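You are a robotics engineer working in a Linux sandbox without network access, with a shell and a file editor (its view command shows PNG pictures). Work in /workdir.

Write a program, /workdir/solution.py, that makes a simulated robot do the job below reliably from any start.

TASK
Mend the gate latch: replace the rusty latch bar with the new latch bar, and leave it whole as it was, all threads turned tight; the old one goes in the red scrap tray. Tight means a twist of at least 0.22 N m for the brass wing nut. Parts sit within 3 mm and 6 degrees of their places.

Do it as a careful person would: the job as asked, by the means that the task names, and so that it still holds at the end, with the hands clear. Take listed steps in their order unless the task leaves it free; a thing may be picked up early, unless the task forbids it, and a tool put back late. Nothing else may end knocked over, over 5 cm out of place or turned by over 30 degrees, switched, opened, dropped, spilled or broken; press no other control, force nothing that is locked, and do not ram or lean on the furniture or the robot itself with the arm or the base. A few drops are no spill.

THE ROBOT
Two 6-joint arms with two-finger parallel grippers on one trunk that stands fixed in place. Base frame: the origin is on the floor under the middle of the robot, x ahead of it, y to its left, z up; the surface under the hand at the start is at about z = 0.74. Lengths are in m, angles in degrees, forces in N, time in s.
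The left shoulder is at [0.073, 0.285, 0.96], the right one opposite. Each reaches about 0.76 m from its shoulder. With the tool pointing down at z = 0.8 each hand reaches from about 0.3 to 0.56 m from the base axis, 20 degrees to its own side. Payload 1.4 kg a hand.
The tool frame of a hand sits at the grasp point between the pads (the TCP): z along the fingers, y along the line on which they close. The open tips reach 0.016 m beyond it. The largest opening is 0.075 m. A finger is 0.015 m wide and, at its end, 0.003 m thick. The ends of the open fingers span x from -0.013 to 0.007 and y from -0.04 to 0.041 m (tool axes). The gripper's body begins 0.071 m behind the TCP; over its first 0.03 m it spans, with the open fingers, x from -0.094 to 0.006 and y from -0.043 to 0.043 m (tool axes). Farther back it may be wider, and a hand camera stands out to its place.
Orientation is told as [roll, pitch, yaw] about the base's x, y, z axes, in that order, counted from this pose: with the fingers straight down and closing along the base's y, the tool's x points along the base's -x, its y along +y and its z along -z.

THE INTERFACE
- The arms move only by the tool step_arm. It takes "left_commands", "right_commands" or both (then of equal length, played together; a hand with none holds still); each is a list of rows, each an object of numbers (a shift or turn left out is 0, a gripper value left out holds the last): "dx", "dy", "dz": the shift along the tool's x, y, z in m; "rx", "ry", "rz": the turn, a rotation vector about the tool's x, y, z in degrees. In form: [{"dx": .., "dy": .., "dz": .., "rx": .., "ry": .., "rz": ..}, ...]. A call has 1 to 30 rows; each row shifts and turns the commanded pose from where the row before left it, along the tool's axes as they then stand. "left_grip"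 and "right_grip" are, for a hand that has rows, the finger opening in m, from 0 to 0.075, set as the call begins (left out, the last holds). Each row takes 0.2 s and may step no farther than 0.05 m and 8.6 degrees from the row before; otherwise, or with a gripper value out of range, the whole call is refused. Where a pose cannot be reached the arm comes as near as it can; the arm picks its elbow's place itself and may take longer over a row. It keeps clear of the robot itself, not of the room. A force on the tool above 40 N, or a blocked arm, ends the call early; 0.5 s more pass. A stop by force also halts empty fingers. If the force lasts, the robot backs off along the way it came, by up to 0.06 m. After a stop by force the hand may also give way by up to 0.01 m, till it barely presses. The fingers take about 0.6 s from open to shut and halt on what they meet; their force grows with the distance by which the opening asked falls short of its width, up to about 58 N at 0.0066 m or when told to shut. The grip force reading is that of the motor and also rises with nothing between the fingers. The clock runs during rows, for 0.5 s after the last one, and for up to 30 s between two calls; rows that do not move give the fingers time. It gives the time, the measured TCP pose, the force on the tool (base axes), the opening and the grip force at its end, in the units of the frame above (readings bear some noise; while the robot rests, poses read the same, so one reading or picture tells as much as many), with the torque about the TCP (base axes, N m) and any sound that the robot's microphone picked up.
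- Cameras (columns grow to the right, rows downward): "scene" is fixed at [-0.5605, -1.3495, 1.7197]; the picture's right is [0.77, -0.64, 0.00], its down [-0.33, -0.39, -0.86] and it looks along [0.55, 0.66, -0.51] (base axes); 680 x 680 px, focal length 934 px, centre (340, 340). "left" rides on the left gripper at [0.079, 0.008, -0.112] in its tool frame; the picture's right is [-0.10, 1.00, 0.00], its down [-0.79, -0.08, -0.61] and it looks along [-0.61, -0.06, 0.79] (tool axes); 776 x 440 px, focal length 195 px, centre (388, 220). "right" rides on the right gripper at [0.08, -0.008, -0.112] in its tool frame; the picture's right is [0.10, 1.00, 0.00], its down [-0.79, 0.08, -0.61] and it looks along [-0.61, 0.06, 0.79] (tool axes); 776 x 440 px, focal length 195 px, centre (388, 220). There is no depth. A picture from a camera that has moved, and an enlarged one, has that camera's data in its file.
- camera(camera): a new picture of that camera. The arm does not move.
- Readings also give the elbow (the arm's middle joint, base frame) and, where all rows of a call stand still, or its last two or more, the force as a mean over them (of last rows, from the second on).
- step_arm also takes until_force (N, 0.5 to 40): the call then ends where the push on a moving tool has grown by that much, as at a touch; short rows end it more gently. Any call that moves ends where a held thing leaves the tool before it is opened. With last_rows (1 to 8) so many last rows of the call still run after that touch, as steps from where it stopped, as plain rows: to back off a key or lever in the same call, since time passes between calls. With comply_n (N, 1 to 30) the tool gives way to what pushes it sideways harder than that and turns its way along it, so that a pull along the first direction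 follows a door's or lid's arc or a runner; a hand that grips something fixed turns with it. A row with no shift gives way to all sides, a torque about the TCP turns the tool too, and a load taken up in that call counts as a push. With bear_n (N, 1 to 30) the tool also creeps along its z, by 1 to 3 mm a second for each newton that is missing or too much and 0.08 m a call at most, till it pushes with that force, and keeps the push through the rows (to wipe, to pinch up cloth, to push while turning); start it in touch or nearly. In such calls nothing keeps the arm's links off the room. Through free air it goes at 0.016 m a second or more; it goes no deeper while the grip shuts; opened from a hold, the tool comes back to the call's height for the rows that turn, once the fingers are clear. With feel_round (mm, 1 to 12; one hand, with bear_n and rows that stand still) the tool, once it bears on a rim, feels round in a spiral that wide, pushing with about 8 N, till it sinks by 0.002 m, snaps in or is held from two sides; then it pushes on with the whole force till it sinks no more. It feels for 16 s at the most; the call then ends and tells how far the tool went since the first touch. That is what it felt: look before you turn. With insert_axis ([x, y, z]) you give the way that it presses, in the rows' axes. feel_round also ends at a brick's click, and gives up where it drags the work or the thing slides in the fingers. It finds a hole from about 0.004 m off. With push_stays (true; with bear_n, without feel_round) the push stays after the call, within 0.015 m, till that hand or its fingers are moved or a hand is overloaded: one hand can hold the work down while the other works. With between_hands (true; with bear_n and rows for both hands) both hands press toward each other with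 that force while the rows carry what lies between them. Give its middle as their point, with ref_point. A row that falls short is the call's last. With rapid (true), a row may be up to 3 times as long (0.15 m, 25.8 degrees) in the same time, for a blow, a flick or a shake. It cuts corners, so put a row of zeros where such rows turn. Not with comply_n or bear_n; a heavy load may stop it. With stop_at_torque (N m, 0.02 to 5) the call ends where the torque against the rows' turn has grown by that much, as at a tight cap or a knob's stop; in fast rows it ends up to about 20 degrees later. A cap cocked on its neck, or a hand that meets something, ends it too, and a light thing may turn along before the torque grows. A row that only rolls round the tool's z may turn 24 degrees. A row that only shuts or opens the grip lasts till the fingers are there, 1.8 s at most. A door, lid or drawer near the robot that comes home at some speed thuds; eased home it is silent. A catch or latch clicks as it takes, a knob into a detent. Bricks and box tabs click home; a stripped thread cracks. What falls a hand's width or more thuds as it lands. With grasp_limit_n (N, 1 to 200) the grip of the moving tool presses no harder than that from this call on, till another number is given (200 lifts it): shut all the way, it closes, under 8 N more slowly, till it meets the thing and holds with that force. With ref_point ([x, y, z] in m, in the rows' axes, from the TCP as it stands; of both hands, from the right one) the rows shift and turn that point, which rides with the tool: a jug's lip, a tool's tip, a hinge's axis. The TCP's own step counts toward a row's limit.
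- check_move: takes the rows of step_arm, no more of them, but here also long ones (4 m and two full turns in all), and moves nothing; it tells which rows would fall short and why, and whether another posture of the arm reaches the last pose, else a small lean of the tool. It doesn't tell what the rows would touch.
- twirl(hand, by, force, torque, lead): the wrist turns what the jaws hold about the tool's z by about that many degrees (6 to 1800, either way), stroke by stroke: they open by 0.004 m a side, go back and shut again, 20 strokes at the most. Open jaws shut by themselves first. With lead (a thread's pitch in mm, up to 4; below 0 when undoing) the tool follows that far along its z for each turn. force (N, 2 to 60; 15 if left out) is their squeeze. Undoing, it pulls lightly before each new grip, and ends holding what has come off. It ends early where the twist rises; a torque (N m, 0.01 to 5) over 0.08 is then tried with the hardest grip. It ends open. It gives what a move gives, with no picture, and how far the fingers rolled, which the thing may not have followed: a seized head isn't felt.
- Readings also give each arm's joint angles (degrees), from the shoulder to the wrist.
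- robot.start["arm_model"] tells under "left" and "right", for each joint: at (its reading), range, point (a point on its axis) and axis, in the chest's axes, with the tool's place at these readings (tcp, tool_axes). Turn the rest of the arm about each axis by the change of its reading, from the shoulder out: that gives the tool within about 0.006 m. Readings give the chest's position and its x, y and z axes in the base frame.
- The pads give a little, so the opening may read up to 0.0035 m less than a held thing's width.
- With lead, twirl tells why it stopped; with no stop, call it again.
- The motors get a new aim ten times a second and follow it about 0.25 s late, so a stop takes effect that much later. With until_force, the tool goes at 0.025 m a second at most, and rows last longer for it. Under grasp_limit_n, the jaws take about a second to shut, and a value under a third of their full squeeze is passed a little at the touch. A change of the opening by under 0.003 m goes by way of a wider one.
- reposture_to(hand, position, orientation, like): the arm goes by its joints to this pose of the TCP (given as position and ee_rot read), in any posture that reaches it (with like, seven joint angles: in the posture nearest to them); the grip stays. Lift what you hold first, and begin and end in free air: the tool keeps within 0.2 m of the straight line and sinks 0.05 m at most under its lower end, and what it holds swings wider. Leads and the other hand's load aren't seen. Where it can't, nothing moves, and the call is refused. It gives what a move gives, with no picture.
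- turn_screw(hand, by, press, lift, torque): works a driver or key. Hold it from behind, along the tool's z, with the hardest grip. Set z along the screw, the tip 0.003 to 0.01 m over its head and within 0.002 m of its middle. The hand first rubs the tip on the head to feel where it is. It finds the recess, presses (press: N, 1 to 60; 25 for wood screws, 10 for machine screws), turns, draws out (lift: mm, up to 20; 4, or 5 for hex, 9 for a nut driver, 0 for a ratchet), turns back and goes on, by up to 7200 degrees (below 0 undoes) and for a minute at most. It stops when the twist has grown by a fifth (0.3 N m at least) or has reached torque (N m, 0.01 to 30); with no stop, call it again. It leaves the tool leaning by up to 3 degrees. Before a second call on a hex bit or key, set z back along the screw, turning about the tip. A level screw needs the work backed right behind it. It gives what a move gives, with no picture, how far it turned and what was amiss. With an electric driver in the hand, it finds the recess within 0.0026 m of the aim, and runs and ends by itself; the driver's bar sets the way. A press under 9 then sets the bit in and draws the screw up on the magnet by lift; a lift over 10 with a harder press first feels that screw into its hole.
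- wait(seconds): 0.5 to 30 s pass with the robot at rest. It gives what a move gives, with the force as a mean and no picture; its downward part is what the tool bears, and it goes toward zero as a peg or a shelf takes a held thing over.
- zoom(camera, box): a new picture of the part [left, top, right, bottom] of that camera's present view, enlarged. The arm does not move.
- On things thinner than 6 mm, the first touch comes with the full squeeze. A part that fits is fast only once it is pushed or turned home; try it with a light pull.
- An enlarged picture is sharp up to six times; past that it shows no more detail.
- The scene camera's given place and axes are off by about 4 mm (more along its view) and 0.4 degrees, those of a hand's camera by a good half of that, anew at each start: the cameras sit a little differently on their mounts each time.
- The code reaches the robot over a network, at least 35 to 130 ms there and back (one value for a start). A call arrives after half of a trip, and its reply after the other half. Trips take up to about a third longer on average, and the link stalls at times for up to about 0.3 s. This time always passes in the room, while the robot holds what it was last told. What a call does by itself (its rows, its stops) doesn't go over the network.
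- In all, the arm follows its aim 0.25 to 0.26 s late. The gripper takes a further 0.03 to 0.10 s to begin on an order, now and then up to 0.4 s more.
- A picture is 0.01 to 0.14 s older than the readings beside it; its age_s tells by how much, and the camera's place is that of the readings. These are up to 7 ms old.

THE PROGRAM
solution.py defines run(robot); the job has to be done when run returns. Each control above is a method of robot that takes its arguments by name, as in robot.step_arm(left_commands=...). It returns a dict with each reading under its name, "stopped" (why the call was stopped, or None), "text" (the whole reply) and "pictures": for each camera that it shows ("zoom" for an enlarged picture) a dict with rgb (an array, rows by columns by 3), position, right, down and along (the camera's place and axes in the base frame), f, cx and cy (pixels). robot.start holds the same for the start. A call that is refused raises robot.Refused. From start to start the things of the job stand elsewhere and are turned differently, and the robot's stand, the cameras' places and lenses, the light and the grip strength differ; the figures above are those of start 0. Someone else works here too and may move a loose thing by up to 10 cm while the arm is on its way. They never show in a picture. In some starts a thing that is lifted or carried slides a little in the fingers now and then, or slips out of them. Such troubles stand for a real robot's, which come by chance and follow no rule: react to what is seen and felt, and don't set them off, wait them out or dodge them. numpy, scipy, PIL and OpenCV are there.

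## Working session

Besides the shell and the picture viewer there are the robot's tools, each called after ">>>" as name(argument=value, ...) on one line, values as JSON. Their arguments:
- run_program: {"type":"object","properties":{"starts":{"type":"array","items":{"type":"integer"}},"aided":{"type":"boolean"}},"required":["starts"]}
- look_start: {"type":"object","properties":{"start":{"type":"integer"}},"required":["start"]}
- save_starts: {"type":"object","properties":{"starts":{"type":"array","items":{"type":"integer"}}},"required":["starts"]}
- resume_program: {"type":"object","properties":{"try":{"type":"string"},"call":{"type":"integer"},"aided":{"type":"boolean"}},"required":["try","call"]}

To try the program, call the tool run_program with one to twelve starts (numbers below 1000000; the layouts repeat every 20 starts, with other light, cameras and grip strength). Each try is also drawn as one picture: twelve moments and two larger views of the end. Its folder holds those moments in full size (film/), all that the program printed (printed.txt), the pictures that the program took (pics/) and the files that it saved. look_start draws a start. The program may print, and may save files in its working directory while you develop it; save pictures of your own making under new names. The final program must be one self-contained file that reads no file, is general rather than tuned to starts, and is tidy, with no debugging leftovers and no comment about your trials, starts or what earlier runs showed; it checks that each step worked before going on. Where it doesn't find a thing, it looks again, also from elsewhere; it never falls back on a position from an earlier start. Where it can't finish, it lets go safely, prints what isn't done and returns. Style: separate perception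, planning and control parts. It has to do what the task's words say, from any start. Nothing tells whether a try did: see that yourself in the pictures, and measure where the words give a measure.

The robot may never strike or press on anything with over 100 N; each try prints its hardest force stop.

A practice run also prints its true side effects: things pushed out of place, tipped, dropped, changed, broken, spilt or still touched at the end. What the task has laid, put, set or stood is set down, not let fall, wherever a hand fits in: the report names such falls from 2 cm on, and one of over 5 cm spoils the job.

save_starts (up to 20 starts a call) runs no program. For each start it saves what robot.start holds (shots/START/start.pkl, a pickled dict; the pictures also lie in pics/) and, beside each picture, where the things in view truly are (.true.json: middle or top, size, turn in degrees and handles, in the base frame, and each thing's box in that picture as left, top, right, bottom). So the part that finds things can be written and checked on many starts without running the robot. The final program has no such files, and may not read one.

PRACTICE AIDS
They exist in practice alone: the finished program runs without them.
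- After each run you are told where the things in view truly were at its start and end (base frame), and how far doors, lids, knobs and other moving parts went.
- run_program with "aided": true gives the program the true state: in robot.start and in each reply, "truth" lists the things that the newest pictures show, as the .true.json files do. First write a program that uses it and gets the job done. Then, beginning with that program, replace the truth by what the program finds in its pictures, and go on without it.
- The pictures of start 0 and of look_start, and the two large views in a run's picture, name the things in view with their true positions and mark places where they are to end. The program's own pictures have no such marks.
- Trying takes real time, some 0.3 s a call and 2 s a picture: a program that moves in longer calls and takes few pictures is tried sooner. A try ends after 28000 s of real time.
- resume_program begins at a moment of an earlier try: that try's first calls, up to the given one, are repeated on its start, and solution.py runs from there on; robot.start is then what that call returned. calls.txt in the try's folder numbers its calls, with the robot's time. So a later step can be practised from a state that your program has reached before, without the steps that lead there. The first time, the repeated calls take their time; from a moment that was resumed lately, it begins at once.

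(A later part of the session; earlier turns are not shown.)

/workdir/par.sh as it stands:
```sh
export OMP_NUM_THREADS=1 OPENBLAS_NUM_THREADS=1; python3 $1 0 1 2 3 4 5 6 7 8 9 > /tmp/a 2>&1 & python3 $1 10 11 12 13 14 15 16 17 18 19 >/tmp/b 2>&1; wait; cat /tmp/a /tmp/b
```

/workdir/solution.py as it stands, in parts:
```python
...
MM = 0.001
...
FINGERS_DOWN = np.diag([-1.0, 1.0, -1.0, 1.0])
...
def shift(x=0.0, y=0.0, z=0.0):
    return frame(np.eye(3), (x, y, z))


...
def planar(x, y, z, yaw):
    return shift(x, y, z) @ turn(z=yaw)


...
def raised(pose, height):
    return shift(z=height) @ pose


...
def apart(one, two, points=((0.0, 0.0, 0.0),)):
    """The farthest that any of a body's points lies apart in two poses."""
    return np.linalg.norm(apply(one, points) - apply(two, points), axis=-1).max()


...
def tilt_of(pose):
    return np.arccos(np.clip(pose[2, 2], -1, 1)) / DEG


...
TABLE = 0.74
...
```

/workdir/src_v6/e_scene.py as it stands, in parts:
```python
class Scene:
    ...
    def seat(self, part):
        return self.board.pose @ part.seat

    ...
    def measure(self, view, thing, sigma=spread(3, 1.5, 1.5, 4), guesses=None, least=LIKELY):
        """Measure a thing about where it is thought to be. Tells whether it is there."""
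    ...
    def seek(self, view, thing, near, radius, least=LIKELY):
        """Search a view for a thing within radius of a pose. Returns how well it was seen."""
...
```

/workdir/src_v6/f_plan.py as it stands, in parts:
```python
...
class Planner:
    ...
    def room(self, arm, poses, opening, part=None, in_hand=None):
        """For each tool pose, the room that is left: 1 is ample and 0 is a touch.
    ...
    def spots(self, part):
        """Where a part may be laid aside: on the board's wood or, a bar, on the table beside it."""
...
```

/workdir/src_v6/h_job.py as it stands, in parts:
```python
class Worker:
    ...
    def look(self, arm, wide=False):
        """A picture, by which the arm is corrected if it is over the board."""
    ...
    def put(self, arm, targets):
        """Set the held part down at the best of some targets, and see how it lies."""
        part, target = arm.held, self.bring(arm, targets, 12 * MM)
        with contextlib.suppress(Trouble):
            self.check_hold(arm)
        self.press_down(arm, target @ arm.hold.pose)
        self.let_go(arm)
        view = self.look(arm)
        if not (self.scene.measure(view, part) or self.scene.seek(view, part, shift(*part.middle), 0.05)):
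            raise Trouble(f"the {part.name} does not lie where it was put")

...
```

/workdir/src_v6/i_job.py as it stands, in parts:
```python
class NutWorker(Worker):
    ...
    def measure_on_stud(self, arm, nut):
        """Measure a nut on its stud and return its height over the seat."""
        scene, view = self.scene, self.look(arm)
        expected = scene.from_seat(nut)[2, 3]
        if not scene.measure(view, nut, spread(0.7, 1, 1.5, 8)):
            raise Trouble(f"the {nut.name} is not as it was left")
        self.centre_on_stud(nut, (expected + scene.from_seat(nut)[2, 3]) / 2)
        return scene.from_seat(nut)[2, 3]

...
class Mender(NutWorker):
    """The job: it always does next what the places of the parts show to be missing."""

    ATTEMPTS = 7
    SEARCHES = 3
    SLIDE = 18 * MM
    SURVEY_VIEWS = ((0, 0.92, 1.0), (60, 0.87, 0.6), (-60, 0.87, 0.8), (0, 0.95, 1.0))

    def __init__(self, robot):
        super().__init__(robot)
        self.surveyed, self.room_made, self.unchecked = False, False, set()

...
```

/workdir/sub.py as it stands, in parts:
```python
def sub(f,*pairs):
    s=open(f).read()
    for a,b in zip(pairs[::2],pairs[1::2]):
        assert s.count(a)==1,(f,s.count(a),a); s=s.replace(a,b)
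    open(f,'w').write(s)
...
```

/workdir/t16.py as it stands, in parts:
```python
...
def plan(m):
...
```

```bash
cd /workdir && cat src/c_fit.py src/d_scene.py
```

```text
# ======================================================================================
# Perception
# ======================================================================================


class View:
    """One picture. Its methods take points and poses in the camera's own frame."""

    DIRECTIONS = 8

    def __init__(self, picture, white=None):
        self.rgb = np.asarray(picture["rgb"], np.float32)
        self.focal = picture["f"]
        self.centre = np.array([picture["cx"], picture["cy"]]) - 0.5
        axes = np.column_stack([picture[key] for key in ("right", "down", "along")])
        self.read_pose = frame(orthonormal(axes), picture["position"])
        self.pose = self.read_pose
        self.blinds = []
        self.white = self._bright_colour() if white is None else white
        self._blurred = {}

    def _bright_colour(self):
        brightness = self.rgb.mean(axis=2)
        low, high = np.percentile(brightness, (85, 97))
        return np.median(self.rgb[(brightness >= low) & (brightness <= high)], axis=0)

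    def project(self, points):
        return self.focal * points[..., :2] / np.maximum(points[..., 2:], 1e-3) + self.centre

    def inside(self, pixels, border=3):
        size = np.array(self.rgb.shape[1::-1]) - 1
        return np.all((pixels >= border) & (pixels <= size - border), axis=-1)

    def shows(self, points, others=()):
        """Which points are in the picture and hidden neither by the hand nor by others."""
        seen = self.inside(self.project(points)) & (points[:, 2] > 0.02)
        bodies = self.blinds + [(solid, pose, 0.6 * MM) for solid, pose in others]
        for solid, pose, margin in bodies:
            back = inverse(pose)
            seen[seen] = ~solid.hides(back[:3, 3], apply(back, points[seen]), margin)
        return seen

    def features(self, blur):
        """The blurred picture as brightness and two colour differences."""
        level = max(0, round(2 * np.log2(blur / 0.7)))
        if level not in self._blurred:
            smooth = cv2.GaussianBlur(self.rgb, (0, 0), 0.7 * 2 ** (level / 2))
            mix = np.array([[0.33, 0.34, 0.33], [1.0, -1.0, 0.0], [0.5, 0.5, -1.0]], np.float32)
            self._blurred[level] = smooth @ mix.T
        return self._blurred[level]

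    def paint_map(self, paint):
        """For each pixel, from 0 to 1, how well it matches a colour."""
        logs = np.log((cv2.GaussianBlur(self.rgb, (0, 0), 1.2) + 8) / (self.white + 8))
        colour = np.dstack([-np.diff(logs, axis=2), logs.mean(axis=2)])
        excesses = [(colour - np.clip(colour, *np.transpose(ranges))) / (0.03, 0.025, 0.2)
                    for ranges in paint]
        return np.max([0.55 ** rank * np.exp(-np.sum(excess ** 2, axis=2))
                       for rank, excess in enumerate(excesses)], axis=0)

    def edge_maps(self, tolerance):
        """For each direction and pixel, how plain an edge runs across it within tolerance."""
        features = self.features(1.0)
        by_row, by_column = np.gradient(features, axis=(0, 1)) / (features[..., :1] + 60)
        angles = np.arange(self.DIRECTIONS) * np.pi / self.DIRECTIONS
        across = np.array([np.linalg.norm(by_column * float(np.cos(a)) + by_row * float(np.sin(a)),
                                          axis=2) for a in angles])
        plain = np.clip((across - 2 * np.roll(across, len(angles) // 2, axis=0)) / 0.04 - 0.4, 0, 1)
        disc = cv2.getStructuringElement(cv2.MORPH_ELLIPSE, (2 * int(tolerance) + 1,) * 2)
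        return np.array([cv2.GaussianBlur(cv2.dilate(layer, disc), (0, 0), 0.5 * tolerance)
                         for layer in plain])

    def blind_map(self, others):
        """The pixels on the picture's border, behind the hand or on other bodies."""
        height, width = self.rgb.shape[:2]
        pixels = np.dstack(np.meshgrid(np.arange(2, width, 4), np.arange(2, height, 4)))
        rays = np.dstack([(pixels - self.centre) / self.focal, np.ones(pixels.shape[:2])])
        blind = ~self.shows(rays.reshape(-1, 3), others).reshape(rays.shape[:2])
        return blind.repeat(4, axis=0).repeat(4, axis=1)[:height, :width]

    def cells(self, points):
        """Row and column of the pixels nearest to some points."""
        last = np.array(self.rgb.shape[1::-1]) - 1
        pixels = np.clip(self.project(points) + 0.5, 0, last).astype(int)
        return pixels[..., 1], pixels[..., 0]


def sample(image, pixels):
    pixels = pixels.astype(np.float32)
    return cv2.remap(image, pixels[..., 0], pixels[..., 1], cv2.INTER_LINEAR,
                     borderMode=cv2.BORDER_REPLICATE)


class EdgeMatches:
    """A solid's visible edge points in a view, each with the picture's edges near it."""

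    CHOICES = 4

    def __init__(self, view, solid, pose, others, reach):
        self.view = view
        index = solid.visible_edges(inverse(pose)[:3, 3])
        self.index = index[view.shows(apply(pose, solid.points[index]), others)]
        self.points = solid.points[self.index]
        if len(self.points) < 8:
            self.points = self.points[:0]
            return
        seen = apply(pose, self.points)
        self.pixels = view.project(seen)
        ahead = apply(pose, self.points + 0.1 * MM * solid.tangents[self.index])
        along = unit(view.project(ahead) - self.pixels)
        self.normals = np.c_[-along[:, 1], along[:, 0]]
        self.scale = view.focal / seen[:, 2]
        self.step = np.maximum(0.5, reach * self.scale / 12)
        self.offsets, self.strength = self._scan(along)

    def _scan(self, along):
        ticks = np.arange(-14, 15) * self.step[:, None]
        line = self.pixels[:, None] + ticks[..., None] * self.normals[:, None]
        aside = np.maximum(1.5, self.step)[:, None, None]
        blur = 0.6 * np.median(self.step)
        image = self.view.features(blur)
        before, middle, after = (sample(image, line + side * aside * along[:, None])
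                                 for side in (-1, 0, 1))
        profile = (before + middle + after) / 3
        across = np.linalg.norm(profile[:, 2:] - profile[:, :-2], axis=2) / self.step[:, None]
        lengthwise = np.linalg.norm((after - before) / aside, axis=2)[:, 1:-1]
        left, peak, right = across[:, :-2], across[:, 1:-1], across[:, 2:]
        is_edge = (peak > left) & (peak >= right) & (peak > 1.8 * lengthwise[:, 1:-1])
        contrast = is_edge * peak * max(1.0, blur) / (profile[:, 2:-2, 0] + 60)
        fine = 0.5 * (left - right) / np.minimum(left - 2 * peak + right, -1e-9)
        places = ticks[:, 2:-2] + np.clip(fine, -1, 1) * self.step[:, None]
        best = np.argsort(-contrast, axis=1)[:, :self.CHOICES]
        contrast = np.take_along_axis(contrast, best, axis=1)
        strength = contrast ** 3 / (contrast ** 3 + 0.04 ** 3)
        strength *= np.sqrt(contrast / (contrast[:, :1] + 1e-9))
        return np.take_along_axis(places, best, axis=1), strength

    def linearise(self, pose, tolerance):
        """Gaps in metres to the likeliest edges, their weights, and their slopes by the pose."""
        seen = apply(pose, self.points)
        moved = np.sum((self.view.project(seen) - self.pixels) * self.normals, axis=1)
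        gaps = self.offsets - moved[:, None]
        width = np.maximum(tolerance * self.scale, 0.7)[:, None]
        likely = self.strength * np.exp(-0.5 * (gaps / width) ** 2)
        choice = np.arange(len(gaps)), likely.argmax(axis=1)
        deeper = -np.sum(self.normals * seen[:, :2], axis=1) / seen[:, 2]
        slope = np.c_[self.normals, deeper] @ pose[:3, :3]
        return gaps[choice] / self.scale, likely[choice], np.c_[slope, np.cross(self.points, slope)]


@dataclass
class Fit:
    """A measured pose, the share of count edge points that were found, and its certainty."""

    pose: np.ndarray
    support: float = 0.0
    count: int = 0
    information: np.ndarray = None
    paint: float = 0.0


def fit_from(pose, view, solid, guess, sigma, reach, others):
    """Lay a solid's edges on those of the picture, seeking up to reach from the given pose."""
    prior = np.diag(sigma ** -2.0)
    stages = max(2, int(np.ceil(np.log2(reach / MM))) + 1)
    for span in np.geomspace(reach, 1.2 * MM, stages):
        matches = EdgeMatches(view, solid, pose, others, span)
        count = len(matches.points)
        if not count:
            return Fit(pose)
        noise = np.hypot(0.1 * MM, 0.3 / matches.scale) * np.sqrt(1 + count / 30)
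        for tolerance in span * np.array([0.6, 0.5, 0.4, 0.3, 0.25, 0.25]):
            gaps, weights, slopes = matches.linearise(pose, tolerance)
            weighted = slopes.T * weights / noise ** 2
            information = weighted @ slopes
            pull = weighted @ gaps + prior @ to_vector(inverse(pose) @ guess)
            pose = pose @ from_vector(np.linalg.solve(information + prior, pull))
    return Fit(pose, float(np.mean(np.minimum(1.0, 2 * weights))), count, information)


def fit_solid(view, solid, guess, sigma, reach, others=(), tries=1, enough=0.93):
    """The best of some fits; guess and sigma tell what is known of the pose beforehand."""
    best = Fit(guess)
    for scatter in np.r_[np.zeros((1, 6)), np.random.default_rng(0).normal(size=(tries - 1, 6))]:
        start = guess @ from_vector(0.7 * scatter * sigma)
        fit = fit_from(start, view, solid, guess, sigma, reach, others)
        best = max(best, fit, key=lambda f: f.support)
        if best.support >= enough:
            break
    return fit_from(best.pose, view, solid, guess, sigma, 1.6 * MM, others)


def paint_share(view, kind, pose, others=()):
    """How much of what is seen of a thing has the colour that it should have."""
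    spots = apply(pose, np.array(kind.spots) * MM)
    spots = spots[view.shows(spots, others)]
    return view.paint_map(kind.paint)[view.cells(spots)].mean() if len(spots) else 0.0


def search(view, kind, places, count, known=()):
    """The poses, in the base frame and at one of the places each, that look most like a kind."""
    solid, step, to_camera = kind.solid, kind.coarseness * MM, inverse(view.pose)
    places = places[view.inside(view.project(apply(to_camera, places)), -60)]
    if not len(places):
        return []
    origins, middle = apply(to_camera, places), places.mean(axis=0)
    edges = view.edge_maps(max(1.0, 0.7 * step * view.focal / np.median(origins[:, 2])))
    paint, blind = view.paint_map(kind.paint), view.blind_map([(SHELF, to_camera), *known])
    paint = np.array([paint, 1 - paint])
    paint[:, blind], edges[:, blind] = 0.35, 0.35
    outside = np.repeat([0, 1], [len(kind.spots), len(kind.beside)])
    centre = solid.middle * (1, 1, 0)
    swing = 1.3 * step / np.linalg.norm((solid.points - centre)[:, :2], axis=1).max() / DEG
    found = []
    for rest in kind.rests:
        for yaw in np.arange(*(kind.yaws or (0, 360 if tilt_of(rest) else kind.symmetry)), swing):
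            lying = turn(z=yaw) @ rest @ shift(*-centre)
            seen = frame(to_camera[:3, :3], 0.0) @ lying
            spots = apply(seen, np.array([*kind.spots, *kind.beside]) * MM)
            colour = paint[(outside,) + view.cells(origins[:, None] + spots)]
            if kind.beside:
                colour = np.minimum(*np.split(colour, 2, axis=1))
            colour = colour.mean(axis=1)
            likely = np.argsort(-colour)[:max(100, min(1500, np.sum(colour > 0.6)))]
            likely = likely[colour[likely] > 0.38]
            index = solid.visible_edges(apply(inverse(lying), view.pose[:3, 3] - middle))
            if not len(likely) or not len(index):
                continue
            index = index[::len(index) // 60 + 1]
            points = origins[likely, None] + apply(seen, solid.points[index])
            normals = np.cross(points, apply(frame(seen[:3, :3], 0.0), solid.tangents[index]))
            direction = np.arctan2(normals[..., 1], normals[..., 0]) * len(edges) / np.pi
            layer = np.round(direction).astype(int) % len(edges)
            score = (edges[(layer,) + view.cells(points)].mean(axis=1)
                     + (2.0 if kind.beside else 0.5) * colour[likely])
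            found += [(score[best], places[likely[best]], lying) for best in np.argsort(-score)[:8]]
    poses = []
    for _, place, lying in sorted(found, key=lambda entry: -entry[0]):
        pose = shift(*place) @ lying
        if all(apart(pose, other, solid.extremes) > 3 * step for other in poses):
            poses.append(pose)
        if len(poses) == count:
            break
    return poses
class Calibration:
    """A Kalman filter for the board's place and for the errors of both arms' readings.

    Each arm has joint offsets, joint play, a passing error that fades as the arm moves away
    from where it last saw the board, and errors of its own place and of its camera's mount."""

    SIDES = ("left", "right")
    PRIORS = {"offset": np.array([0.8, 0.9, 0.9, 3.0, 2.5, 3.0]) * DEG,
              "play": np.array([0.06, 0.03, 0.03, 0.03, 0.08, 0.08]) * DEG,
              "passing": np.array([0.08, 0.15, 0.2, 0.2, 0.12, 0.12]) * DEG,
              "stand": spread(25, 10, 0.8, 0.01),
              "mount": spread(1.8, 1.8, 0.15, 0.15)}
    FADE = 25 * DEG

    def __init__(self):
        self.at, deviations = {}, [np.array([0.5, 0.5, 3.0])]
        for count, (side, name) in enumerate(itertools.product(self.SIDES, self.PRIORS)):
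            self.at[side, name] = slice(3 + 6 * count, 9 + 6 * count)
            deviations.append(self.PRIORS[name])
        self.covariance = np.diag(np.concatenate(deviations) ** 2)
        self.state = np.zeros(len(self.covariance))
        self.last_joints = {side: np.zeros(6) for side in self.SIDES}
        for side in self.SIDES:
            self.state[self.at[side, "play"]] = np.array([0.15, 0, 0, 0, 0.05, 0.05]) * DEG

    @property
    def board(self):
        return planar(self.state[0], self.state[1], TABLE, self.state[2] / DEG)

    @property
    def board_is_rough(self):
        return self.covariance[0, 0] > 0.04 ** 2

    def reset_board(self, pose):
        self.state[:3] = pose[0, 3], pose[1, 3], yaw_of(pose) * DEG
        self.covariance[:3], self.covariance[:, :3] = 0.0, 0.0
        self.covariance[:3, :3] = np.diag([0.05, 0.05, 0.3]) ** 2

    def _fade(self, side, joints):
        return np.exp(-np.linalg.norm(joints - self.last_joints[side]) / self.FADE)

    def joint_error(self, side, joints, play):
        """True minus read joint angles; play tells which way each joint last moved."""
        offset, slack, passing = (self.state[self.at[side, name]]
                                  for name in ("offset", "play", "passing"))
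        return offset - slack * play + self._fade(side, joints) * passing

    def offset(self, side):
        return self.state[self.at[side, "offset"]]

    def stand(self, side):
        """The shift and turn of the arm as a whole."""
        return SHOULDERS @ from_vector(self.state[self.at[side, "stand"]]) @ inverse(SHOULDERS)

    def anchor(self, arm):
        """Take in that the hand's position, unlike its turn, is read right to some millimetres."""
        def predict():
            return self.stand(arm.side) @ arm.kinematics.chain(joints + self.offset(arm.side))[0]

        ahead = SHOULDERS @ shift(0.29, arm.kinematics.points[0, 1]) @ FINGERS_DOWN
        joints, _ = arm.kinematics.solve(ahead)
        self.update(predict, Fit(ahead, information=np.diag(spread(2.5, 2, 90, 90) ** -2)), np.inf)

    def mount(self, arm):
        return displaced(arm.given_mount, self.state[self.at[arm.side, "mount"]])

    def camera(self, arm):
        return arm.pose @ self.mount(arm)

    def advance(self, arm):
        """Carry the passing error over to the arm's present posture."""
        where, fade = self.at[arm.side, "passing"], 0.9 * self._fade(arm.side, arm.joints)
        self.state[where] *= fade
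        self.covariance[where] *= fade
        self.covariance[:, where] *= fade
        self.covariance[where, where] += (1 - fade ** 2) * np.diag(self.PRIORS["passing"] ** 2)
        self.covariance[:3, :3] += np.diag([0.05 * MM, 0.05 * MM, 0.02 * DEG]) ** 2
        self.last_joints[arm.side] = arm.joints

    def _slopes(self, predict):
        back, columns = inverse(predict()), []
        for index in range(len(self.state)):
            self.state[index] += 1e-5
            columns.append(to_vector(back @ predict()) / 1e-5)
            self.state[index] -= 1e-5
        return np.transpose(columns)

    def uncertainty(self, predict):
        slopes = self._slopes(predict)
        return np.sqrt(np.diag(slopes @ self.covariance @ slopes.T))

    def update(self, predict, fit, gate):
        """Take in a measurement of the pose that predict() gives, unless it is too far off."""
        noise = np.linalg.inv(fit.information + np.eye(6))
        noise += np.diag(spread(0.03, 0.05, 0.03, 0.02) ** 2)
        before = self.state.copy()
        for _ in range(2):
            slopes = self._slopes(predict)
            surprise = to_vector(inverse(predict()) @ fit.pose) + slopes @ (self.state - before)
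            weight = np.linalg.inv(slopes @ self.covariance @ slopes.T + noise)
            gain = self.covariance @ slopes.T @ weight
            self.state = before + gain @ surprise
        if surprise @ weight @ surprise > gate ** 2:
            self.state = before
            return False
        self.covariance -= gain @ slopes @ self.covariance
        self.covariance = (self.covariance + self.covariance.T) / 2
        return True
```

```bash
cd /workdir && cat src/e_scene.py src/g_arm.py
```

```text
class Scene:
    """Where everything is, in the base frame, as the hand cameras have last seen it."""

    ROUND_THE_FINGERS = [208, 50, 568, 254]
    LIKELY = 0.7
    SURE = 0.83

    def __init__(self, robot):
        self.robot, self.calibration = robot, Calibration()
        self.white = {side: View(robot.start["pictures"][side]).white for side in Calibration.SIDES}
        pivot = np.array(STUDS["pivot"]) * MM
        self.board = Thing("latch board", BOARD)
        self.tray = Thing("scrap tray", TRAY)
        self.leaflet = Thing("leaflet", LEAFLET)
        self.rusty_bar = Thing("rusty bar", RUSTY_BAR, shift(*pivot, 37 * MM))
        self.new_bar = Thing("new bar", NEW_BAR, shift(*pivot, 37 * MM))
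        self.rosette = Thing("rosette", ROSETTE, shift(*pivot, 45 * MM))
        self.strap = Thing("strap", STRAP, shift(55 * MM, 0, 46 * MM))
        self.nuts = [Thing(f"{name} wing nut", NUT,
                           shift(x * MM, y * MM, (53 if name == "pivot" else 54) * MM))
                     for name, (x, y) in STUDS.items()]
        self.parts = [self.rusty_bar, self.new_bar, self.rosette, self.strap] + self.nuts
        self._leaflet_views, self._leaflet_places = [], []

    def bodies(self, but=None, base=np.eye(4)):
        """Solid and pose of the board, the tray, the parts and the robot's shelf."""
        return [(TRAY_WALLS if thing is self.tray else thing.kind.solid, base @ thing.pose)
                for thing in [self.board, self.tray] + self.parts
                if thing is not but and thing.pose is not None] + [(SHELF, base)]

    def clearance(self, part, pose):
        """How far a part at a pose would be from the nearest other body."""
        points = apply(pose, part.kind.solid.points[::3])
        return min(solid.distance(apply(inverse(where), points)).min()
                   for solid, where in self.bodies(part))

    def ground(self, points):
        """The height of the table, the tray's floor, the board or its plate under points."""
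        heights = np.full(len(points), TABLE)
        for thing, height in ((self.tray, TRAY_FLOOR), (self.board, WOOD)):
            if thing.pose is not None:
                local = apply(inverse(thing.pose), points) * (1, 1, 0)
                heights[np.all(np.abs(local) < thing.kind.solid.high, axis=1)] = TABLE + height
        return heights + PLATE * (BOARD.solid.distance(local + (0, 0, WOOD + PLATE / 2)) < 0)

    def seat(self, part):
        return self.board.pose @ part.seat

    def from_seat(self, part):
        return inverse(self.seat(part)) @ part.pose

    def on_stud(self, part):
        """Whether a part's holes are round their studs."""
        studs = np.array(part.kind.holes) * MM
        holes = apply(self.from_seat(part), studs)
        gaps = np.linalg.norm((holes[:, None] - studs)[..., :2], axis=2).min(axis=1)
        return (gaps.max() < 3 * MM and tilt_of(part.pose) < 20
                and holes[:, 2].max() + part.seat[2, 3] < STUD_TOP - 0.4 * MM)

    def seated(self, part):
        """Whether a part is down in its place, and turned as it should be."""
        seen = self.from_seat(part)
        askew = 0.0 if part.kind is NUT else wrap(yaw_of(seen), part.kind.symmetry)
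        return (self.on_stud(part) and abs(askew) < 4 and tilt_of(seen) < 4
                and apart(seen, np.eye(4), [part.kind.solid.middle]) < 2.2 * MM)

    def nuts_on(self, part):
        """The nuts that are on the studs which go through a part."""
        nuts = self.nuts[1:] if part is self.strap else self.nuts[:1]
        return [nut for nut in nuts if self.on_stud(nut)]

    def in_tray(self, part):
        corners = apply(inverse(self.tray.pose), part.outline)
        return bool(np.all(np.abs(corners) < TRAY.solid.high + (2 * MM, 2 * MM, 22 * MM)))

    def picture(self, arm, wide=False):
        """A new view that knows its true place and what the hand hides in it."""
        if wide:
            reply = self.robot.camera(camera=arm.side)
        else:
            reply = self.robot.zoom(camera=arm.side, box=self.ROUND_THE_FINGERS)
        view = View(reply["pictures"][arm.side if wide else "zoom"], self.white[arm.side])
        view.pose = self.calibration.camera(arm)
        tool = inverse(self.calibration.mount(arm))
        view.blinds = [(finger, tool @ shift(y=side * arm.opening / 2), 0.8 * MM)
                       for side, finger in FINGERS.items()] + [(PALM, tool, 0.0)]
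        return view

    def calibrate_mount(self, arm):
        """Learn from the fingers in the picture how the camera sits on the hand."""
        view = self.picture(arm)
        view.blinds = view.blinds[-1:]
        for side, finger in FINGERS.items():
            def predict():
                return inverse(self.calibration.mount(arm)) @ shift(y=side * arm.opening / 2)

            fit = fit_solid(view, finger, predict(), spread(2.5, 2.5, 0.2, 0.2), 5 * MM, tries=8)
            if fit.support > 0.6:
                self.calibration.update(predict, fit, gate=6)

    def glimpse_board(self, view):
        """Take the likeliest rough place of the board in a wide view. Tells if there is one."""
        below = shift(view.pose[0, 3] + 0.12, view.pose[1, 3], TABLE)
        poses = search(view, BOARD, self.places(self.board, below, 0.45), 1)
        if poses and self.board.pose is None:
            self.board.pose = poses[0]
            for part in self.parts:
                part.pose = None if part is self.new_bar else self.seat(part)
        if poses:
            self._relocate_board(poses[0])
        return bool(poses)

    def align(self, arm, view):
        """Correct the arm by the board in its view. False if the board ought to show but does not."""
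        calibration = self.calibration

        def predict():
            return inverse(calibration.camera(arm)) @ calibration.board

        calibration.advance(arm)
        sigma, fit = calibration.uncertainty(predict), Fit(predict())
        if sigma[:3].max() < 5 * MM:
            fit = self._fit_board(view, fit.pose, 3 * sigma, 4 * MM, 6)
            if fit.count < (50 if fit.support >= self.LIKELY else 120):
                return True
        if fit.support < self.LIKELY:
            fit = self._seek_board(view)
        if fit.support < self.LIKELY or fit.count < 50:
            return False
        if calibration.board_is_rough or not calibration.update(predict, fit, gate=7):
            self._relocate_board(view.pose @ fit.pose)
            if not calibration.update(predict, fit, gate=10):
                return False
        self._sight_shelf(arm, view)
        self._follow_board([self.tray, self.leaflet] + self.parts)
        view.pose = calibration.camera(arm)
        return True

    def _fit_board(self, view, guess, sigma, reach, tries):
        covers = self.bodies(self.board, guess @ inverse(self.board.pose))
        return fit_solid(view, BOARD.solid, guess, sigma, reach, covers, tries, 0.87)

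    def _seek_board(self, view):
        """The best fit of the board in a view whose own place is known only roughly."""
        best = Fit(None)
        for pose in search(view, BOARD, self.places(self.board, self.board.pose, 0.15), 3):
            fit = Fit(inverse(view.pose) @ pose)
            for scale in (1.0, 0.6, 0.3):
                fit = self._fit_board(view, fit.pose, scale * spread(8, 12, 4, 2), 8 * MM, 15)
                best = max(best, fit, key=lambda each: each.support)
            if best.support > self.SURE:
                break
        return best

    def _sight_shelf(self, arm, view):
        """Tie an arm to the base frame by the edge of the shelf, if its camera looks over that."""
        def predict():
            return inverse(self.calibration.camera(arm))

        sigma = self.calibration.uncertainty(predict)
        if view.pose[0, 3] < SHELF.high[0] and sigma[5] > 0.2 * DEG:
            fit = fit_solid(view, SHELF, predict(), spread(10, 0.1, 0.01, 3), 12 * MM, tries=8)
            if fit.support > 0.9 and fit.count > 25:
                fit.information /= 100
                self.calibration.update(predict, fit, gate=5)

    def _relocate_board(self, pose):
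        """The board has been found elsewhere, with all that lies on it."""
        self.calibration.reset_board(pose)
        self._follow_board([part for part in self.parts if part.pose is not None
                            and self.ground(part.middle[None])[0] >= TABLE + WOOD])

    def _follow_board(self, things):
        """Take the board's newest estimate, and let some things keep their places beside it."""
        change = self.calibration.board @ inverse(self.board.pose)
        for thing in things:
            if thing.pose is not None:
                thing.pose = change @ thing.pose
        self.board.pose = self.calibration.board

    def places(self, thing, near, radius):
        """The places round a pose where the middle of a thing's underside might be."""
        kind = thing.kind
        ticks = np.arange(-radius, radius, kind.coarseness * MM)
        places = np.dstack(np.meshgrid(ticks, ticks, TABLE)).reshape(-1, 3)
        places = places[np.linalg.norm(places[:, :2], axis=1) <= radius] + (*near[:2, 3], 0)
        if thing in self.parts:
            places[:, 2] = self.ground(places)
            upper = places[places[:, 2] >= TABLE + WOOD] + (0, 0, 20 * MM)
            places = np.r_[places, upper, apply(self.seat(thing), [kind.solid.middle * (1, 1, 0)])]
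        return places[(places[:, 0] > 0.05) & (places[:, 0] < 0.75)]

    def _judge(self, view, thing, guess, sigma, reach, tries, least_seen):
        """A fit in the base frame, made anew from where it ends for as long as that is far off.

        It has no support if little of the thing is seen or it could not lie like that."""
        kind, to_camera = thing.kind, inverse(view.pose)
        others, guess = self.bodies(thing, to_camera), to_camera @ guess
        fit = fit_solid(view, kind.solid, guess, sigma, reach, others, tries)
        for _ in range(3):
            if fit.support < 0.5 or np.all(np.abs(to_vector(inverse(guess) @ fit.pose)) < sigma):
                break
            guess = fit.pose if thing in self.parts else to_camera @ on_table(view.pose @ fit.pose)
            again = fit_solid(view, kind.solid, guess, sigma, reach, others, tries)
            if again.support * again.count < 0.97 * fit.support * fit.count:
                break
            fit = again
        whole = len(kind.solid.visible_edges(inverse(fit.pose)[:3, 3]))
        fit.paint = paint_share(view, kind, fit.pose, others)
        fit.pose = view.pose @ fit.pose
        if fit.count < least_seen * whole or not self._fits_in(thing, fit.pose):
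            fit.support = 0.0
        return fit

    def _fits_in(self, thing, pose):
        if thing not in self.parts:
            return tilt_of(pose) < 7 and abs(pose[2, 3] - TABLE) < 0.02
        middle = apply(pose, thing.kind.solid.middle)
        twins = [other for other in self.parts if other.kind is thing.kind and other is not thing]
        return (apply(pose, thing.kind.solid.extremes)[:, 2].min() > TABLE - 12 * MM
                and self.clearance(thing, pose) > -6 * MM
                and all(np.linalg.norm(twin.middle - middle) > 13 * MM for twin in twins))

    def measure(self, view, thing, sigma=spread(3, 1.5, 1.5, 4), guesses=None, least=LIKELY):
        """Measure a thing about where it is thought to be. Tells whether it is there."""
        if thing.toppled and not guesses:
            guesses = [thing.pose @ turn(z=spin) for spin in (0, -WING_DOWN, WING_DOWN)]
            seen = self.measure(view, thing, spread(3, 3, 4, 4), guesses, least - 0.1)
            self._keep_on_ground(view, thing)
            return seen
        fit = max((self._judge(view, thing, guess, sigma, 3.5 * MM, 8, 0.25)
                   for guess in guesses or [thing.pose]), key=lambda each: each.support)
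        if fit.support >= least:
            thing.pose = fit.pose
        return fit.support >= least

    def measure_held(self, view, arm):
        """Measure the part in a hand; it may have slid, or swung about the line of the grip."""
        part, pinch = arm.held, arm.pose @ shift(z=FINGERTIP - 4 * MM)
        guesses = [pinch @ turn(y=angle) @ inverse(pinch) @ arm.pose @ arm.in_hand
                   for angle in sorted(range(-36, 37, 3), key=abs)]
        return (self.measure(view, part, spread(1.5, 1.5, 2, 2), guesses[:1])
                or self.measure(view, part, spread(3, 3, 2, 3), guesses))

    def seek(self, view, thing, near, radius, least=LIKELY):
        """Search a view for a thing within radius of a pose. Returns how well it was seen."""
        kind, step = thing.kind, thing.kind.coarseness
        sigma = spread(step + 1, 5, 7, 7) if thing in self.parts else spread(step, 4, 0.7, 3)
        known = [(kind.solid, inverse(view.pose) @ twin.pose) for twin in self.parts
                 if twin.kind is kind and twin is not thing]
        fits = [self._judge(view, thing, pose, sigma, 1.5 * step * MM, 6, kind.least_seen)
                for pose in search(view, kind, self.places(thing, near, radius), 8, known)]
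        fits = [fit for fit in fits if fit.support >= least and fit.paint > 0.2]
        if not fits:
            return 0.0
        best = max(fits, key=lambda fit: fit.support + 0.2 * fit.paint)
        if thing.pose is not None and tilt_of(best.pose) < 45:
            change = yaw_of(best.pose) - yaw_of(thing.pose)
            best.pose = best.pose @ turn(z=wrap(change, kind.symmetry) - change)
        thing.pose = best.pose
        if thing.toppled:
            self._keep_on_ground(view, thing)
        elif thing in self.parts:
            self._keep_above_seat(view, thing)
        elif thing is self.tray:
            self._slide_tray(view)
        return best.support

    def sight_leaflet(self, view):
        """The hand hides much of the leaflet: take the place that suits all views so far best.

        Returns how many of the views bear that place out."""
        board, leaflet = self.board.pose, self.leaflet
        self._leaflet_views.append((view, inverse(board) @ view.pose))
        if self.seek(view, leaflet, shift(0.2) @ board, 0.2, 0.6):
            self._leaflet_places.append(inverse(board) @ on_table(leaflet.pose))
        if not self._leaflet_places:
            return 0
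        supports = np.array([[fit_solid(each, LEAFLET.solid, inverse(camera) @ place,
                                        spread(8, 3, 0.5, 2), 12 * MM, tries=6).support
                              for each, camera in self._leaflet_views]
                             for place in self._leaflet_places])
        totals = supports.sum(axis=1)
        best = np.flatnonzero(totals > totals.max() - 0.1)[-1]
        leaflet.pose = board @ self._leaflet_places[best]
        return np.sum(supports[best] > 0.8)

    def _slide_tray(self, view):
        """Edges tell the tray's ends poorly: slide it lengthwise till it covers what is red."""
        to_camera, pose = inverse(view.pose), on_table(self.tray.pose)
        covers = self.bodies(self.tray, to_camera) + [(SHELF, to_camera @ shift(8 * MM))]
        rim = np.dstack(np.meshgrid(np.arange(-200, 201), np.arange(-40, 41, 5), 29)) * MM
        points = apply(to_camera @ pose, rim.reshape(-1, 3))
        red, lit = (view.paint_map(paint)[view.cells(points)] for paint in (RED, WELL_LIT))
        votes = (red - (1 - red) * lit) * view.shows(points, covers)
        cover = np.convolve(votes.reshape(rim.shape[:2]).mean(axis=0), np.ones(301), "valid")
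        slides = np.arange(-50, 51)[cover > cover.max() - 0.5]
        self.tray.pose = pose @ shift(slides.mean() * MM)

    def _keep_above_seat(self, view, part):
        """A picture tells depth least well: a part that seems sunk into its seat is nearer."""
        sunk, sight = -self.from_seat(part)[2, 3], (view.pose - part.pose)[:3, 3]
        if sunk > 0 and apart(part.pose, self.seat(part)) < 0.01:
            part.pose = shift(*sight * sunk / sight[2]) @ part.pose

    def _keep_on_ground(self, view, part):
        """A toppled part touches the ground. It is taken as level, whichever wing is down."""
        part.pose = part.pose @ turn(z=-np.arctan(part.pose[2, 0] / part.pose[2, 1]) / DEG)
        sunk = self.ground(part.middle[None])[0] - part.outline[:, 2].min()
        sight = view.pose[:3, 3] - part.middle
        if abs(sunk) < 0.02:
            part.pose = shift(*sight * sunk / sight[2]) @ part.pose
# ======================================================================================
# Control
# ======================================================================================


class Arm:
    """One arm, driven in true poses: it makes up for its readings' errors and its friction."""

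    FRICTION = np.array([0.2, 0.6, 0.38, 0.22, 0.17, 0.22]) * DEG
    STIFFNESS = np.array([80.0, 80.0, 80.0, 10.0, 10.0, 10.0])
    PLAY = 0.15 * DEG
    ROW = ("dx", "dy", "dz", "rx", "ry", "rz")

    def __init__(self, robot, side, calibration):
        self.robot, self.side, self.calibration = robot, side, calibration
        start = robot.start
        chest = frame(orthonormal(np.transpose(start["chest axes"])), start["chest position"])
        self.kinematics = Kinematics(start["arm_model"][side], chest)
        self._read(start)
        self.given_mount = inverse(self.read_pose) @ View(start["pictures"][side]).read_pose
        self.commanded, self.adrift = self.read_pose, False
        self.play, self.drive = np.zeros(6), np.zeros(6)
        self.sag, self.friction = np.zeros(6), self.FRICTION
        self.aim, self.thrust = self.pose, 0.0
        self.held, self.in_hand, self.width = None, None, 0.0
        calibration.anchor(self)

    def _read(self, reply):
        def reading(name):
            return np.array(reply[f"{self.side}_{name}"], float)

        self.read_pose = hand_pose(reading("position"), reading("ee_rot"))
        listed = reading("joint angles")[Kinematics.JOINTS] * DEG
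        self.joints, _ = self.kinematics.solve(self.read_pose, listed)
        self.opening = float(reading("opening"))
        self.force, self.torque = reading("wrist_force"), reading("ft_torque")

    @property
    def true_joints(self):
        return self.joints + self.calibration.joint_error(self.side, self.joints, self.play)

    @property
    def pose(self):
        return self.calibration.stand(self.side) @ self.kinematics.chain(self.true_joints)[0]

    @property
    def hold(self):
        """The grasp in which the held part now is."""
        return Grasp(inverse(self.in_hand), self.width)

    @property
    def lag(self):
        """How far the hand is above its aim."""
        return self.pose[2, 3] - self.aim[2, 3]

    def solve(self, poses, joints=None):
        """True joint angles for true poses, and whether these are reached."""
        return self.kinematics.solve(inverse(self.calibration.stand(self.side)) @ poses, joints)

    def take_on(self, part):
        self.held, self.in_hand, self.width = part, inverse(self.pose) @ part.pose, self.opening

    def give_up(self):
        self.held, self.in_hand = None, None

    def _to_readings(self, true_joints, play):
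        rough = true_joints - self.calibration.joint_error(self.side, true_joints, play)
        return true_joints - self.calibration.joint_error(self.side, rough, play)

    def _lead(self, joints):
        """How far the joints' aims have to lie beyond them, for friction, thrust and load."""
        force = self.thrust, 0.0, self.held.kind.weight if self.held else 0.0
        bending = self.kinematics.forward(joints)[1][:, :3] @ force / self.STIFFNESS
        return self.sag + bending + self.friction * self.drive

    def _send(self, poses, grip=None):
        """Play commanded poses as one call."""
        rows, commanded = [], self.commanded
        for pose in poses:
            step = to_vector(inverse(commanded) @ pose)
            rows.append(np.r_[step[:3].round(4), (step[3:] / DEG).round(2)])
            commanded = commanded @ from_vector(rows[-1] * [1, 1, 1, DEG, DEG, DEG])
        call = {f"{self.side}_commands": [dict(zip(self.ROW, row.tolist())) for row in rows]}
        if np.any(np.linalg.norm(np.reshape(rows, (-1, 2, 3)), axis=2) > (0.049, 8.5)):
            call["rapid"] = True
        if grip is not None:
            call[f"{self.side}_grip"] = float(grip)
        try:
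            before, reply = self.joints, self.robot.step_arm(**call)
        except self.robot.Refused as refusal:
            self.aim = self.pose
            raise Trouble(f"the {self.side} arm refused to move: {refusal}") from refusal
        self._read(reply)
        self.commanded = commanded
        self.play = np.clip(self.play + (self.joints - before) / self.PLAY, -1, 1)
        if self.held:
            self.held.pose = self.pose @ self.in_hand
        short = reply["stopped"] or "out of reach" in reply["text"]
        if short:
            self.aim, self.adrift = self.pose, not reply["stopped"]
            lead = self._lead(self.joints) if self.adrift else 0.0
            self.commanded = self.kinematics.chain(self.joints + lead)[0]
        if self.held and (self.opening < 0.3 * self.width or "left the tool" in reply["text"]):
            name, self.aim = self.held.name, self.pose
            self.give_up()
            raise Trouble(f"the {name} has slipped out of the fingers")
        if short:
            raise Trouble(f"the {self.side} arm fell short: {reply['stopped'] or 'out of reach'}")

    def follow(self, poses, grip=None):
        """Run through true poses, one a row."""
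        path, reached = self.solve(np.array([self.aim] + poses))
        if not reached.all():
            raise Trouble(f"the {self.side} arm cannot reach that far")
        play, commands = self.play, []
        for step, joints in zip(np.diff(path, axis=0), path[1:]):
            play = np.clip(play + step / self.PLAY, -1, 1)
            self.drive = np.clip(self.drive + step / self.PLAY, -1, 1)
            commands.append(self._to_readings(joints, play) + self._lead(joints))
        self.aim, commanded = poses[-1], self.kinematics.chain(np.array(commands))[0]
        for first in range(0, len(commanded), 30):
            self._send(commanded[first:first + 30], grip)
        if len(poses) > 3:
            self.play = play

    def move(self, goals, grip=None, stride=0.03, swing=7.0):
        """Go along straight lines through free air."""
        self.follow(interpolate([self.aim] + goals, stride, swing), grip)
        self.learn()

    def learn(self):
        """With the hand in free air, learn how the joints sag and stick.

        After a move that was out of reach, learn instead what aim the robot has taken."""
        expected = self.joints + self._lead(self.joints)
        if self.adrift:
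            self.commanded, self.adrift = self.kinematics.chain(expected)[0], False
        aims, _ = self.kinematics.solve(self.commanded, self.joints)
        lesson = 0.1 * np.clip(aims - expected, -DEG, DEG)
        self.sag = self.sag + lesson
        self.friction = np.clip(self.friction + lesson * self.drive,
                                0.6 * self.FRICTION, 1.5 * self.FRICTION)

    def settle(self, goal, tolerance, points=((0.0, 0.0, 0.0),), tries=5):
        """Nudge the joints against their friction till some points of the tool are at goal."""
        def miss():
            gaps = (apply(goal, points) - apply(self.pose, points)) * [1, 1, 0.6]
            return np.linalg.norm(gaps, axis=1).max()

        target, _ = self.solve(goal, self.true_joints)
        self.aim, urge, last = goal, np.zeros(6), np.zeros(6)
        for _ in range(tries):
            if miss() < tolerance:
                break
            error = np.clip(target - self.true_joints, -2 * DEG, 2 * DEG)
            urge = np.clip(urge + 0.6 * error * (last != 0), -DEG, DEG)
            self.drive, last = np.tanh(error / self.PLAY), error
            aims = self.joints + error + urge + self._lead(self.joints)
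            self._send([self.kinematics.chain(aims)[0]])
        return miss()

    def shove(self, distance, most=20):
        """Push what the hand grips ahead, no harder than it takes and with so many N at most."""
        start, moved = self.pose, 0.0
        try:
            while moved < distance and self.thrust < most:
                self.follow([shift(moved + 3 * MM) @ start])
                before, moved = moved, self.pose[0, 3] - start[0, 3]
                self.thrust += np.clip(1 - (moved - before) / (2.5 * MM), -2, 1)
        finally:
            self.thrust = 0.0
        self.follow([shift(moved) @ start])

    def grip(self, opening):
        self._send([self.commanded], opening)
```

```bash
cd /workdir && awk 'length>100{print FILENAME": "FNR": "$0}' src/*.py; cat sub.py; python3 -m pyflakes --version 2>/dev/null; cat > t60.py <<'E'
import re,glob,collections,ast
src="\n".join(open(f).read() for f in sorted(glob.glob('src/*.py')))
t=ast.parse(src)
names=set()
for n in ast.walk(t):
    if isinstance(n,(ast.FunctionDef,ast.ClassDef)): names.add(n.name)
    if isinstance(n,ast.Name) and isinstance(n.ctx,ast.Store): names.add(n.id)
    if isinstance(n,ast.Attribute) and isinstance(n.ctx,ast.Store): names.add(n.attr)
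    if isinstance(n,ast.arg): names.add(n.arg)
loads=collections.Counter()
for n in ast.walk(t):
    if isinstance(n,ast.Name) and isinstance(n.ctx,ast.Load): loads[n.id]+=1
    if isinstance(n,ast.Attribute) and isinstance(n.ctx,ast.Load): loads[n.attr]+=1
print([n for n in names if not loads[n]])
for f in ast.walk(t):
    if isinstance(f,ast.FunctionDef):
        st={n.id for n in ast.walk(f) if isinstance(n,ast.Name) and isinstance(n.ctx,ast.Store)}|{a.arg for a in f.args.args}
        ld={n.id for n in ast.walk(f) if isinstance(n,ast.Name) and isinstance(n.ctx,ast.Load)}
        u=st-ld-{'_','self'}
        if u: print(f.name,u)
E
python3 t60.py
```

```text
src/e_scene.py: 114:         """Correct the arm by the board in its view. False if the board ought to show but does not."""
src/f_plan.py: 12:     (xx, _, _), (yx, _, _), (zx, zy, zz) = np.moveaxis(pose @ FINGERS_DOWN, (-2, -1), (0, 1))[:3, :3]
src/f_plan.py: 192:             return self.room(arm, np.r_[poses, raised(poses, -8 * MM)], opening, part, in_hand).min()
src/f_plan.py: 321:             spots = [(146, 0, 0), (146, 0, 180), *itertools.product((-110, -40), (-48, 48), (-90, 90))]
src/f_plan.py: 327:             return [planar(x + ahead, y - aside, TABLE, yaw) @ shift(-0.1) for ahead in (-0.04, 0.01)
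src/f_plan.py: 332:         return tilt_of(part.pose) < 20 and min(apart(s, part.pose) for s in self.spots(part)) < 0.012
src/f_plan.py: 335:         """The spots where nothing else lies: best near the part's seat, but not by the rosette's."""
src/h_job.py: 197:         if not (self.scene.measure(view, part) or self.scene.seek(view, part, shift(*part.middle), 0.05)):
src/i_job.py: 111:             return [(self.scene.seat(nut) @ planar(0, 0, 12 * MM, plan.high - yaw), 0.0) for yaw in yaws]
src/i_job.py: 139:             angle = max(free_run, (self.TWIST + 0.08 - max(twists[-1], 0.0)) / self.TWIST_PER_DEGREE)
def sub(f,*pairs):
    s=open(f).read()
    for a,b in zip(pairs[::2],pairs[1::2]):
        assert s.count(a)==1,(f,s.count(a),a); s=s.replace(a,b)
    open(f,'w').write(s)
def cut(f,a,b,new):
    s=open(f).read(); i=s.index(a); j=s.index(b,i+1) if b else len(s); open(f,'w').write(s[:i]+new+s[j:])
['run', '_']
```

```bash
cd /workdir && cat > e.py <<'E'
from sub import *
sub('src/e_scene.py',
'"""Correct the arm by the board in its view. False if the board ought to show but does not."""',
'"""Correct the arm by the board in its view. False if the board is missing from it."""')
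sub('src/f_plan.py',
'''    (xx, _, _), (yx, _, _), (zx, zy, zz) = np.moveaxis(pose @ FINGERS_DOWN, (-2, -1), (0, 1))[:3, :3]
''','''    entries = np.moveaxis(pose @ FINGERS_DOWN, (-2, -1), (0, 1))
    (xx, _, _), (yx, _, _), (zx, zy, zz) = entries[:3, :3]
''',
'''            return self.room(arm, np.r_[poses, raised(poses, -8 * MM)], opening, part, in_hand).min()
''','''            poses = np.r_[poses, raised(poses, -8 * MM)]
            return self.room(arm, poses, opening, part, in_hand).min()
''',
'''            spots = [(146, 0, 0), (146, 0, 180), *itertools.product((-110, -40), (-48, 48), (-90, 90))]
''','''            spots = [(146, 0, 0), (146, 0, 180),
                     *itertools.product((-110, -40), (-48, 48), (-90, 90))]
''',
'''            return [planar(x + ahead, y - aside, TABLE, yaw) @ shift(-0.1) for ahead in (-0.04, 0.01)
                    for aside in (0.22, 0.28, 0.34) for yaw in range(0, 360, 30)]
''','''            spots = itertools.product((-0.04, 0.01), (0.22, 0.28, 0.34), range(0, 360, 30))
            return [planar(x + ahead, y - aside, TABLE, yaw) @ shift(-0.1)
                    for ahead, aside, yaw in spots]
''',
'''        return tilt_of(part.pose) < 20 and min(apart(s, part.pose) for s in self.spots(part)) < 0.012
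''','''        gap = min(apart(spot, part.pose) for spot in self.spots(part))
        return gap < 0.012 and tilt_of(part.pose) < 20
''',
'''"""The spots where nothing else lies: best near the part's seat, but not by the rosette's."""''',
'''"""The spots where nothing else lies: best near the part's seat, not by the rosette's."""''')
sub('src/h_job.py',
'''        view = self.look(arm)
        if not (self.scene.measure(view, part) or self.scene.seek(view, part, shift(*part.middle), 0.05)):
''','''        scene, view = self.scene, self.look(arm)
        if not (scene.measure(view, part) or scene.seek(view, part, shift(*part.middle), 0.05)):
''')
sub('src/i_job.py',
'''            return [(self.scene.seat(nut) @ planar(0, 0, 12 * MM, plan.high - yaw), 0.0) for yaw in yaws]
''','''            seat = self.scene.seat(nut)
            return [(seat @ planar(0, 0, 12 * MM, plan.high - yaw), 0.0) for yaw in yaws]
''',
'''            angle = max(free_run, (self.TWIST + 0.08 - max(twists[-1], 0.0)) / self.TWIST_PER_DEGREE)
''','''            missing = self.TWIST + 0.08 - max(twists[-1], 0.0)
            angle = max(free_run, missing / self.TWIST_PER_DEGREE)
''',
'ATTEMPTS = 7','ATTEMPTS = 9')
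E
python3 e.py && awk 'length>100{print FILENAME": "FNR": "$0}' src/*.py; 
cat > mk.sh <<'E'
cd /workdir; python3 - src/*.py "$@" <<'P'
import sys
open('solution.py','w').write("\n\n".join(open(f).read() for f in sys.argv[1:]))
P
python3 -c "import solution"
E
sh go.sh; tail -5 solution.py; grep -nE "open\(|truth|pickle|import " solution.py
```

```text
0 OK 1140s p174 cpu16 (-0.21, 508) [] {}
010_start25 [-0.1 -2.2 -0.3] 1 1 1 2 1 1 2 S1 2 2 2 1 2 1 2 1
      [-0.3  0.4 -0.1 -0.2  0.1  2.2] [-0.2  0.2  0.2 -1.2 -0.8 -0.5]
010_start30 13 0.98 [-2.1  5.4  0. ] old [ 6.8  6.6 -9.7]
        print(f"Not done: {'; '.join(missing)}." if missing else "The gate latch is mended.")


def run(robot):
    Mender(robot).mend()
6:import collections
7:import contextlib
8:import itertools
9:from dataclasses import dataclass
11:import cv2
12:import numpy as np
13:from scipy.spatial import ConvexHull
14:from scipy.spatial.transform import Rotation
```

```bash
cd /workdir && TO=300 timeout 560 sh par.sh mock.py 2>&1 | cut -c1-200 | tail -24
```

```text
0 OK 1140s p174 cpu15 (-0.21, 508) [] {}
1 OK 1136s p174 cpu16 (-0.15, 589) [] {}
2 OK 1123s p174 cpu16 (-0.15, 499) [] {}
3 OK 1142s p174 cpu19 (-0.22, 511) [] {}
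4 OK 1132s p174 cpu19 (-0.15, 501) [] {}
5 OK 1240s p201 cpu22 (-0.15, 672) [] {}
6 OK 1133s p174 cpu16 (-0.15, 501) [] {}
7 OK 1136s p175 cpu17 (-0.16, 611) [] {}
8 OK 1126s p174 cpu19 (-0.12, 615) [] {}
9 OK 1365s p228 cpu21 (-0.21, 738) [] {}
10 OK 1299s p205 cpu20 (-0.12, 565) ['slid'] {}
11 OK 1133s p174 cpu16 (-0.15, 620) [] {}
12 OK 1281s p207 cpu18 (-0.22, 712) ['slid'] {}
13 OK 1128s p174 cpu18 (-0.21, 502) [] {}
14 OK 1136s p174 cpu21 (-0.32, 505) [] {}
15 OK 1134s p175 cpu20 (-0.14, 499) [] {}
16 OK 1247s p201 cpu19 (-0.27, 671) [] {}
17 OK 1121s p174 cpu17 (-0.15, 599) [] {}
18 OK 1126s p174 cpu16 (-0.13, 502) [] {}
19 OK 1135s p174 cpu18 (-0.21, 505) [] {}
```

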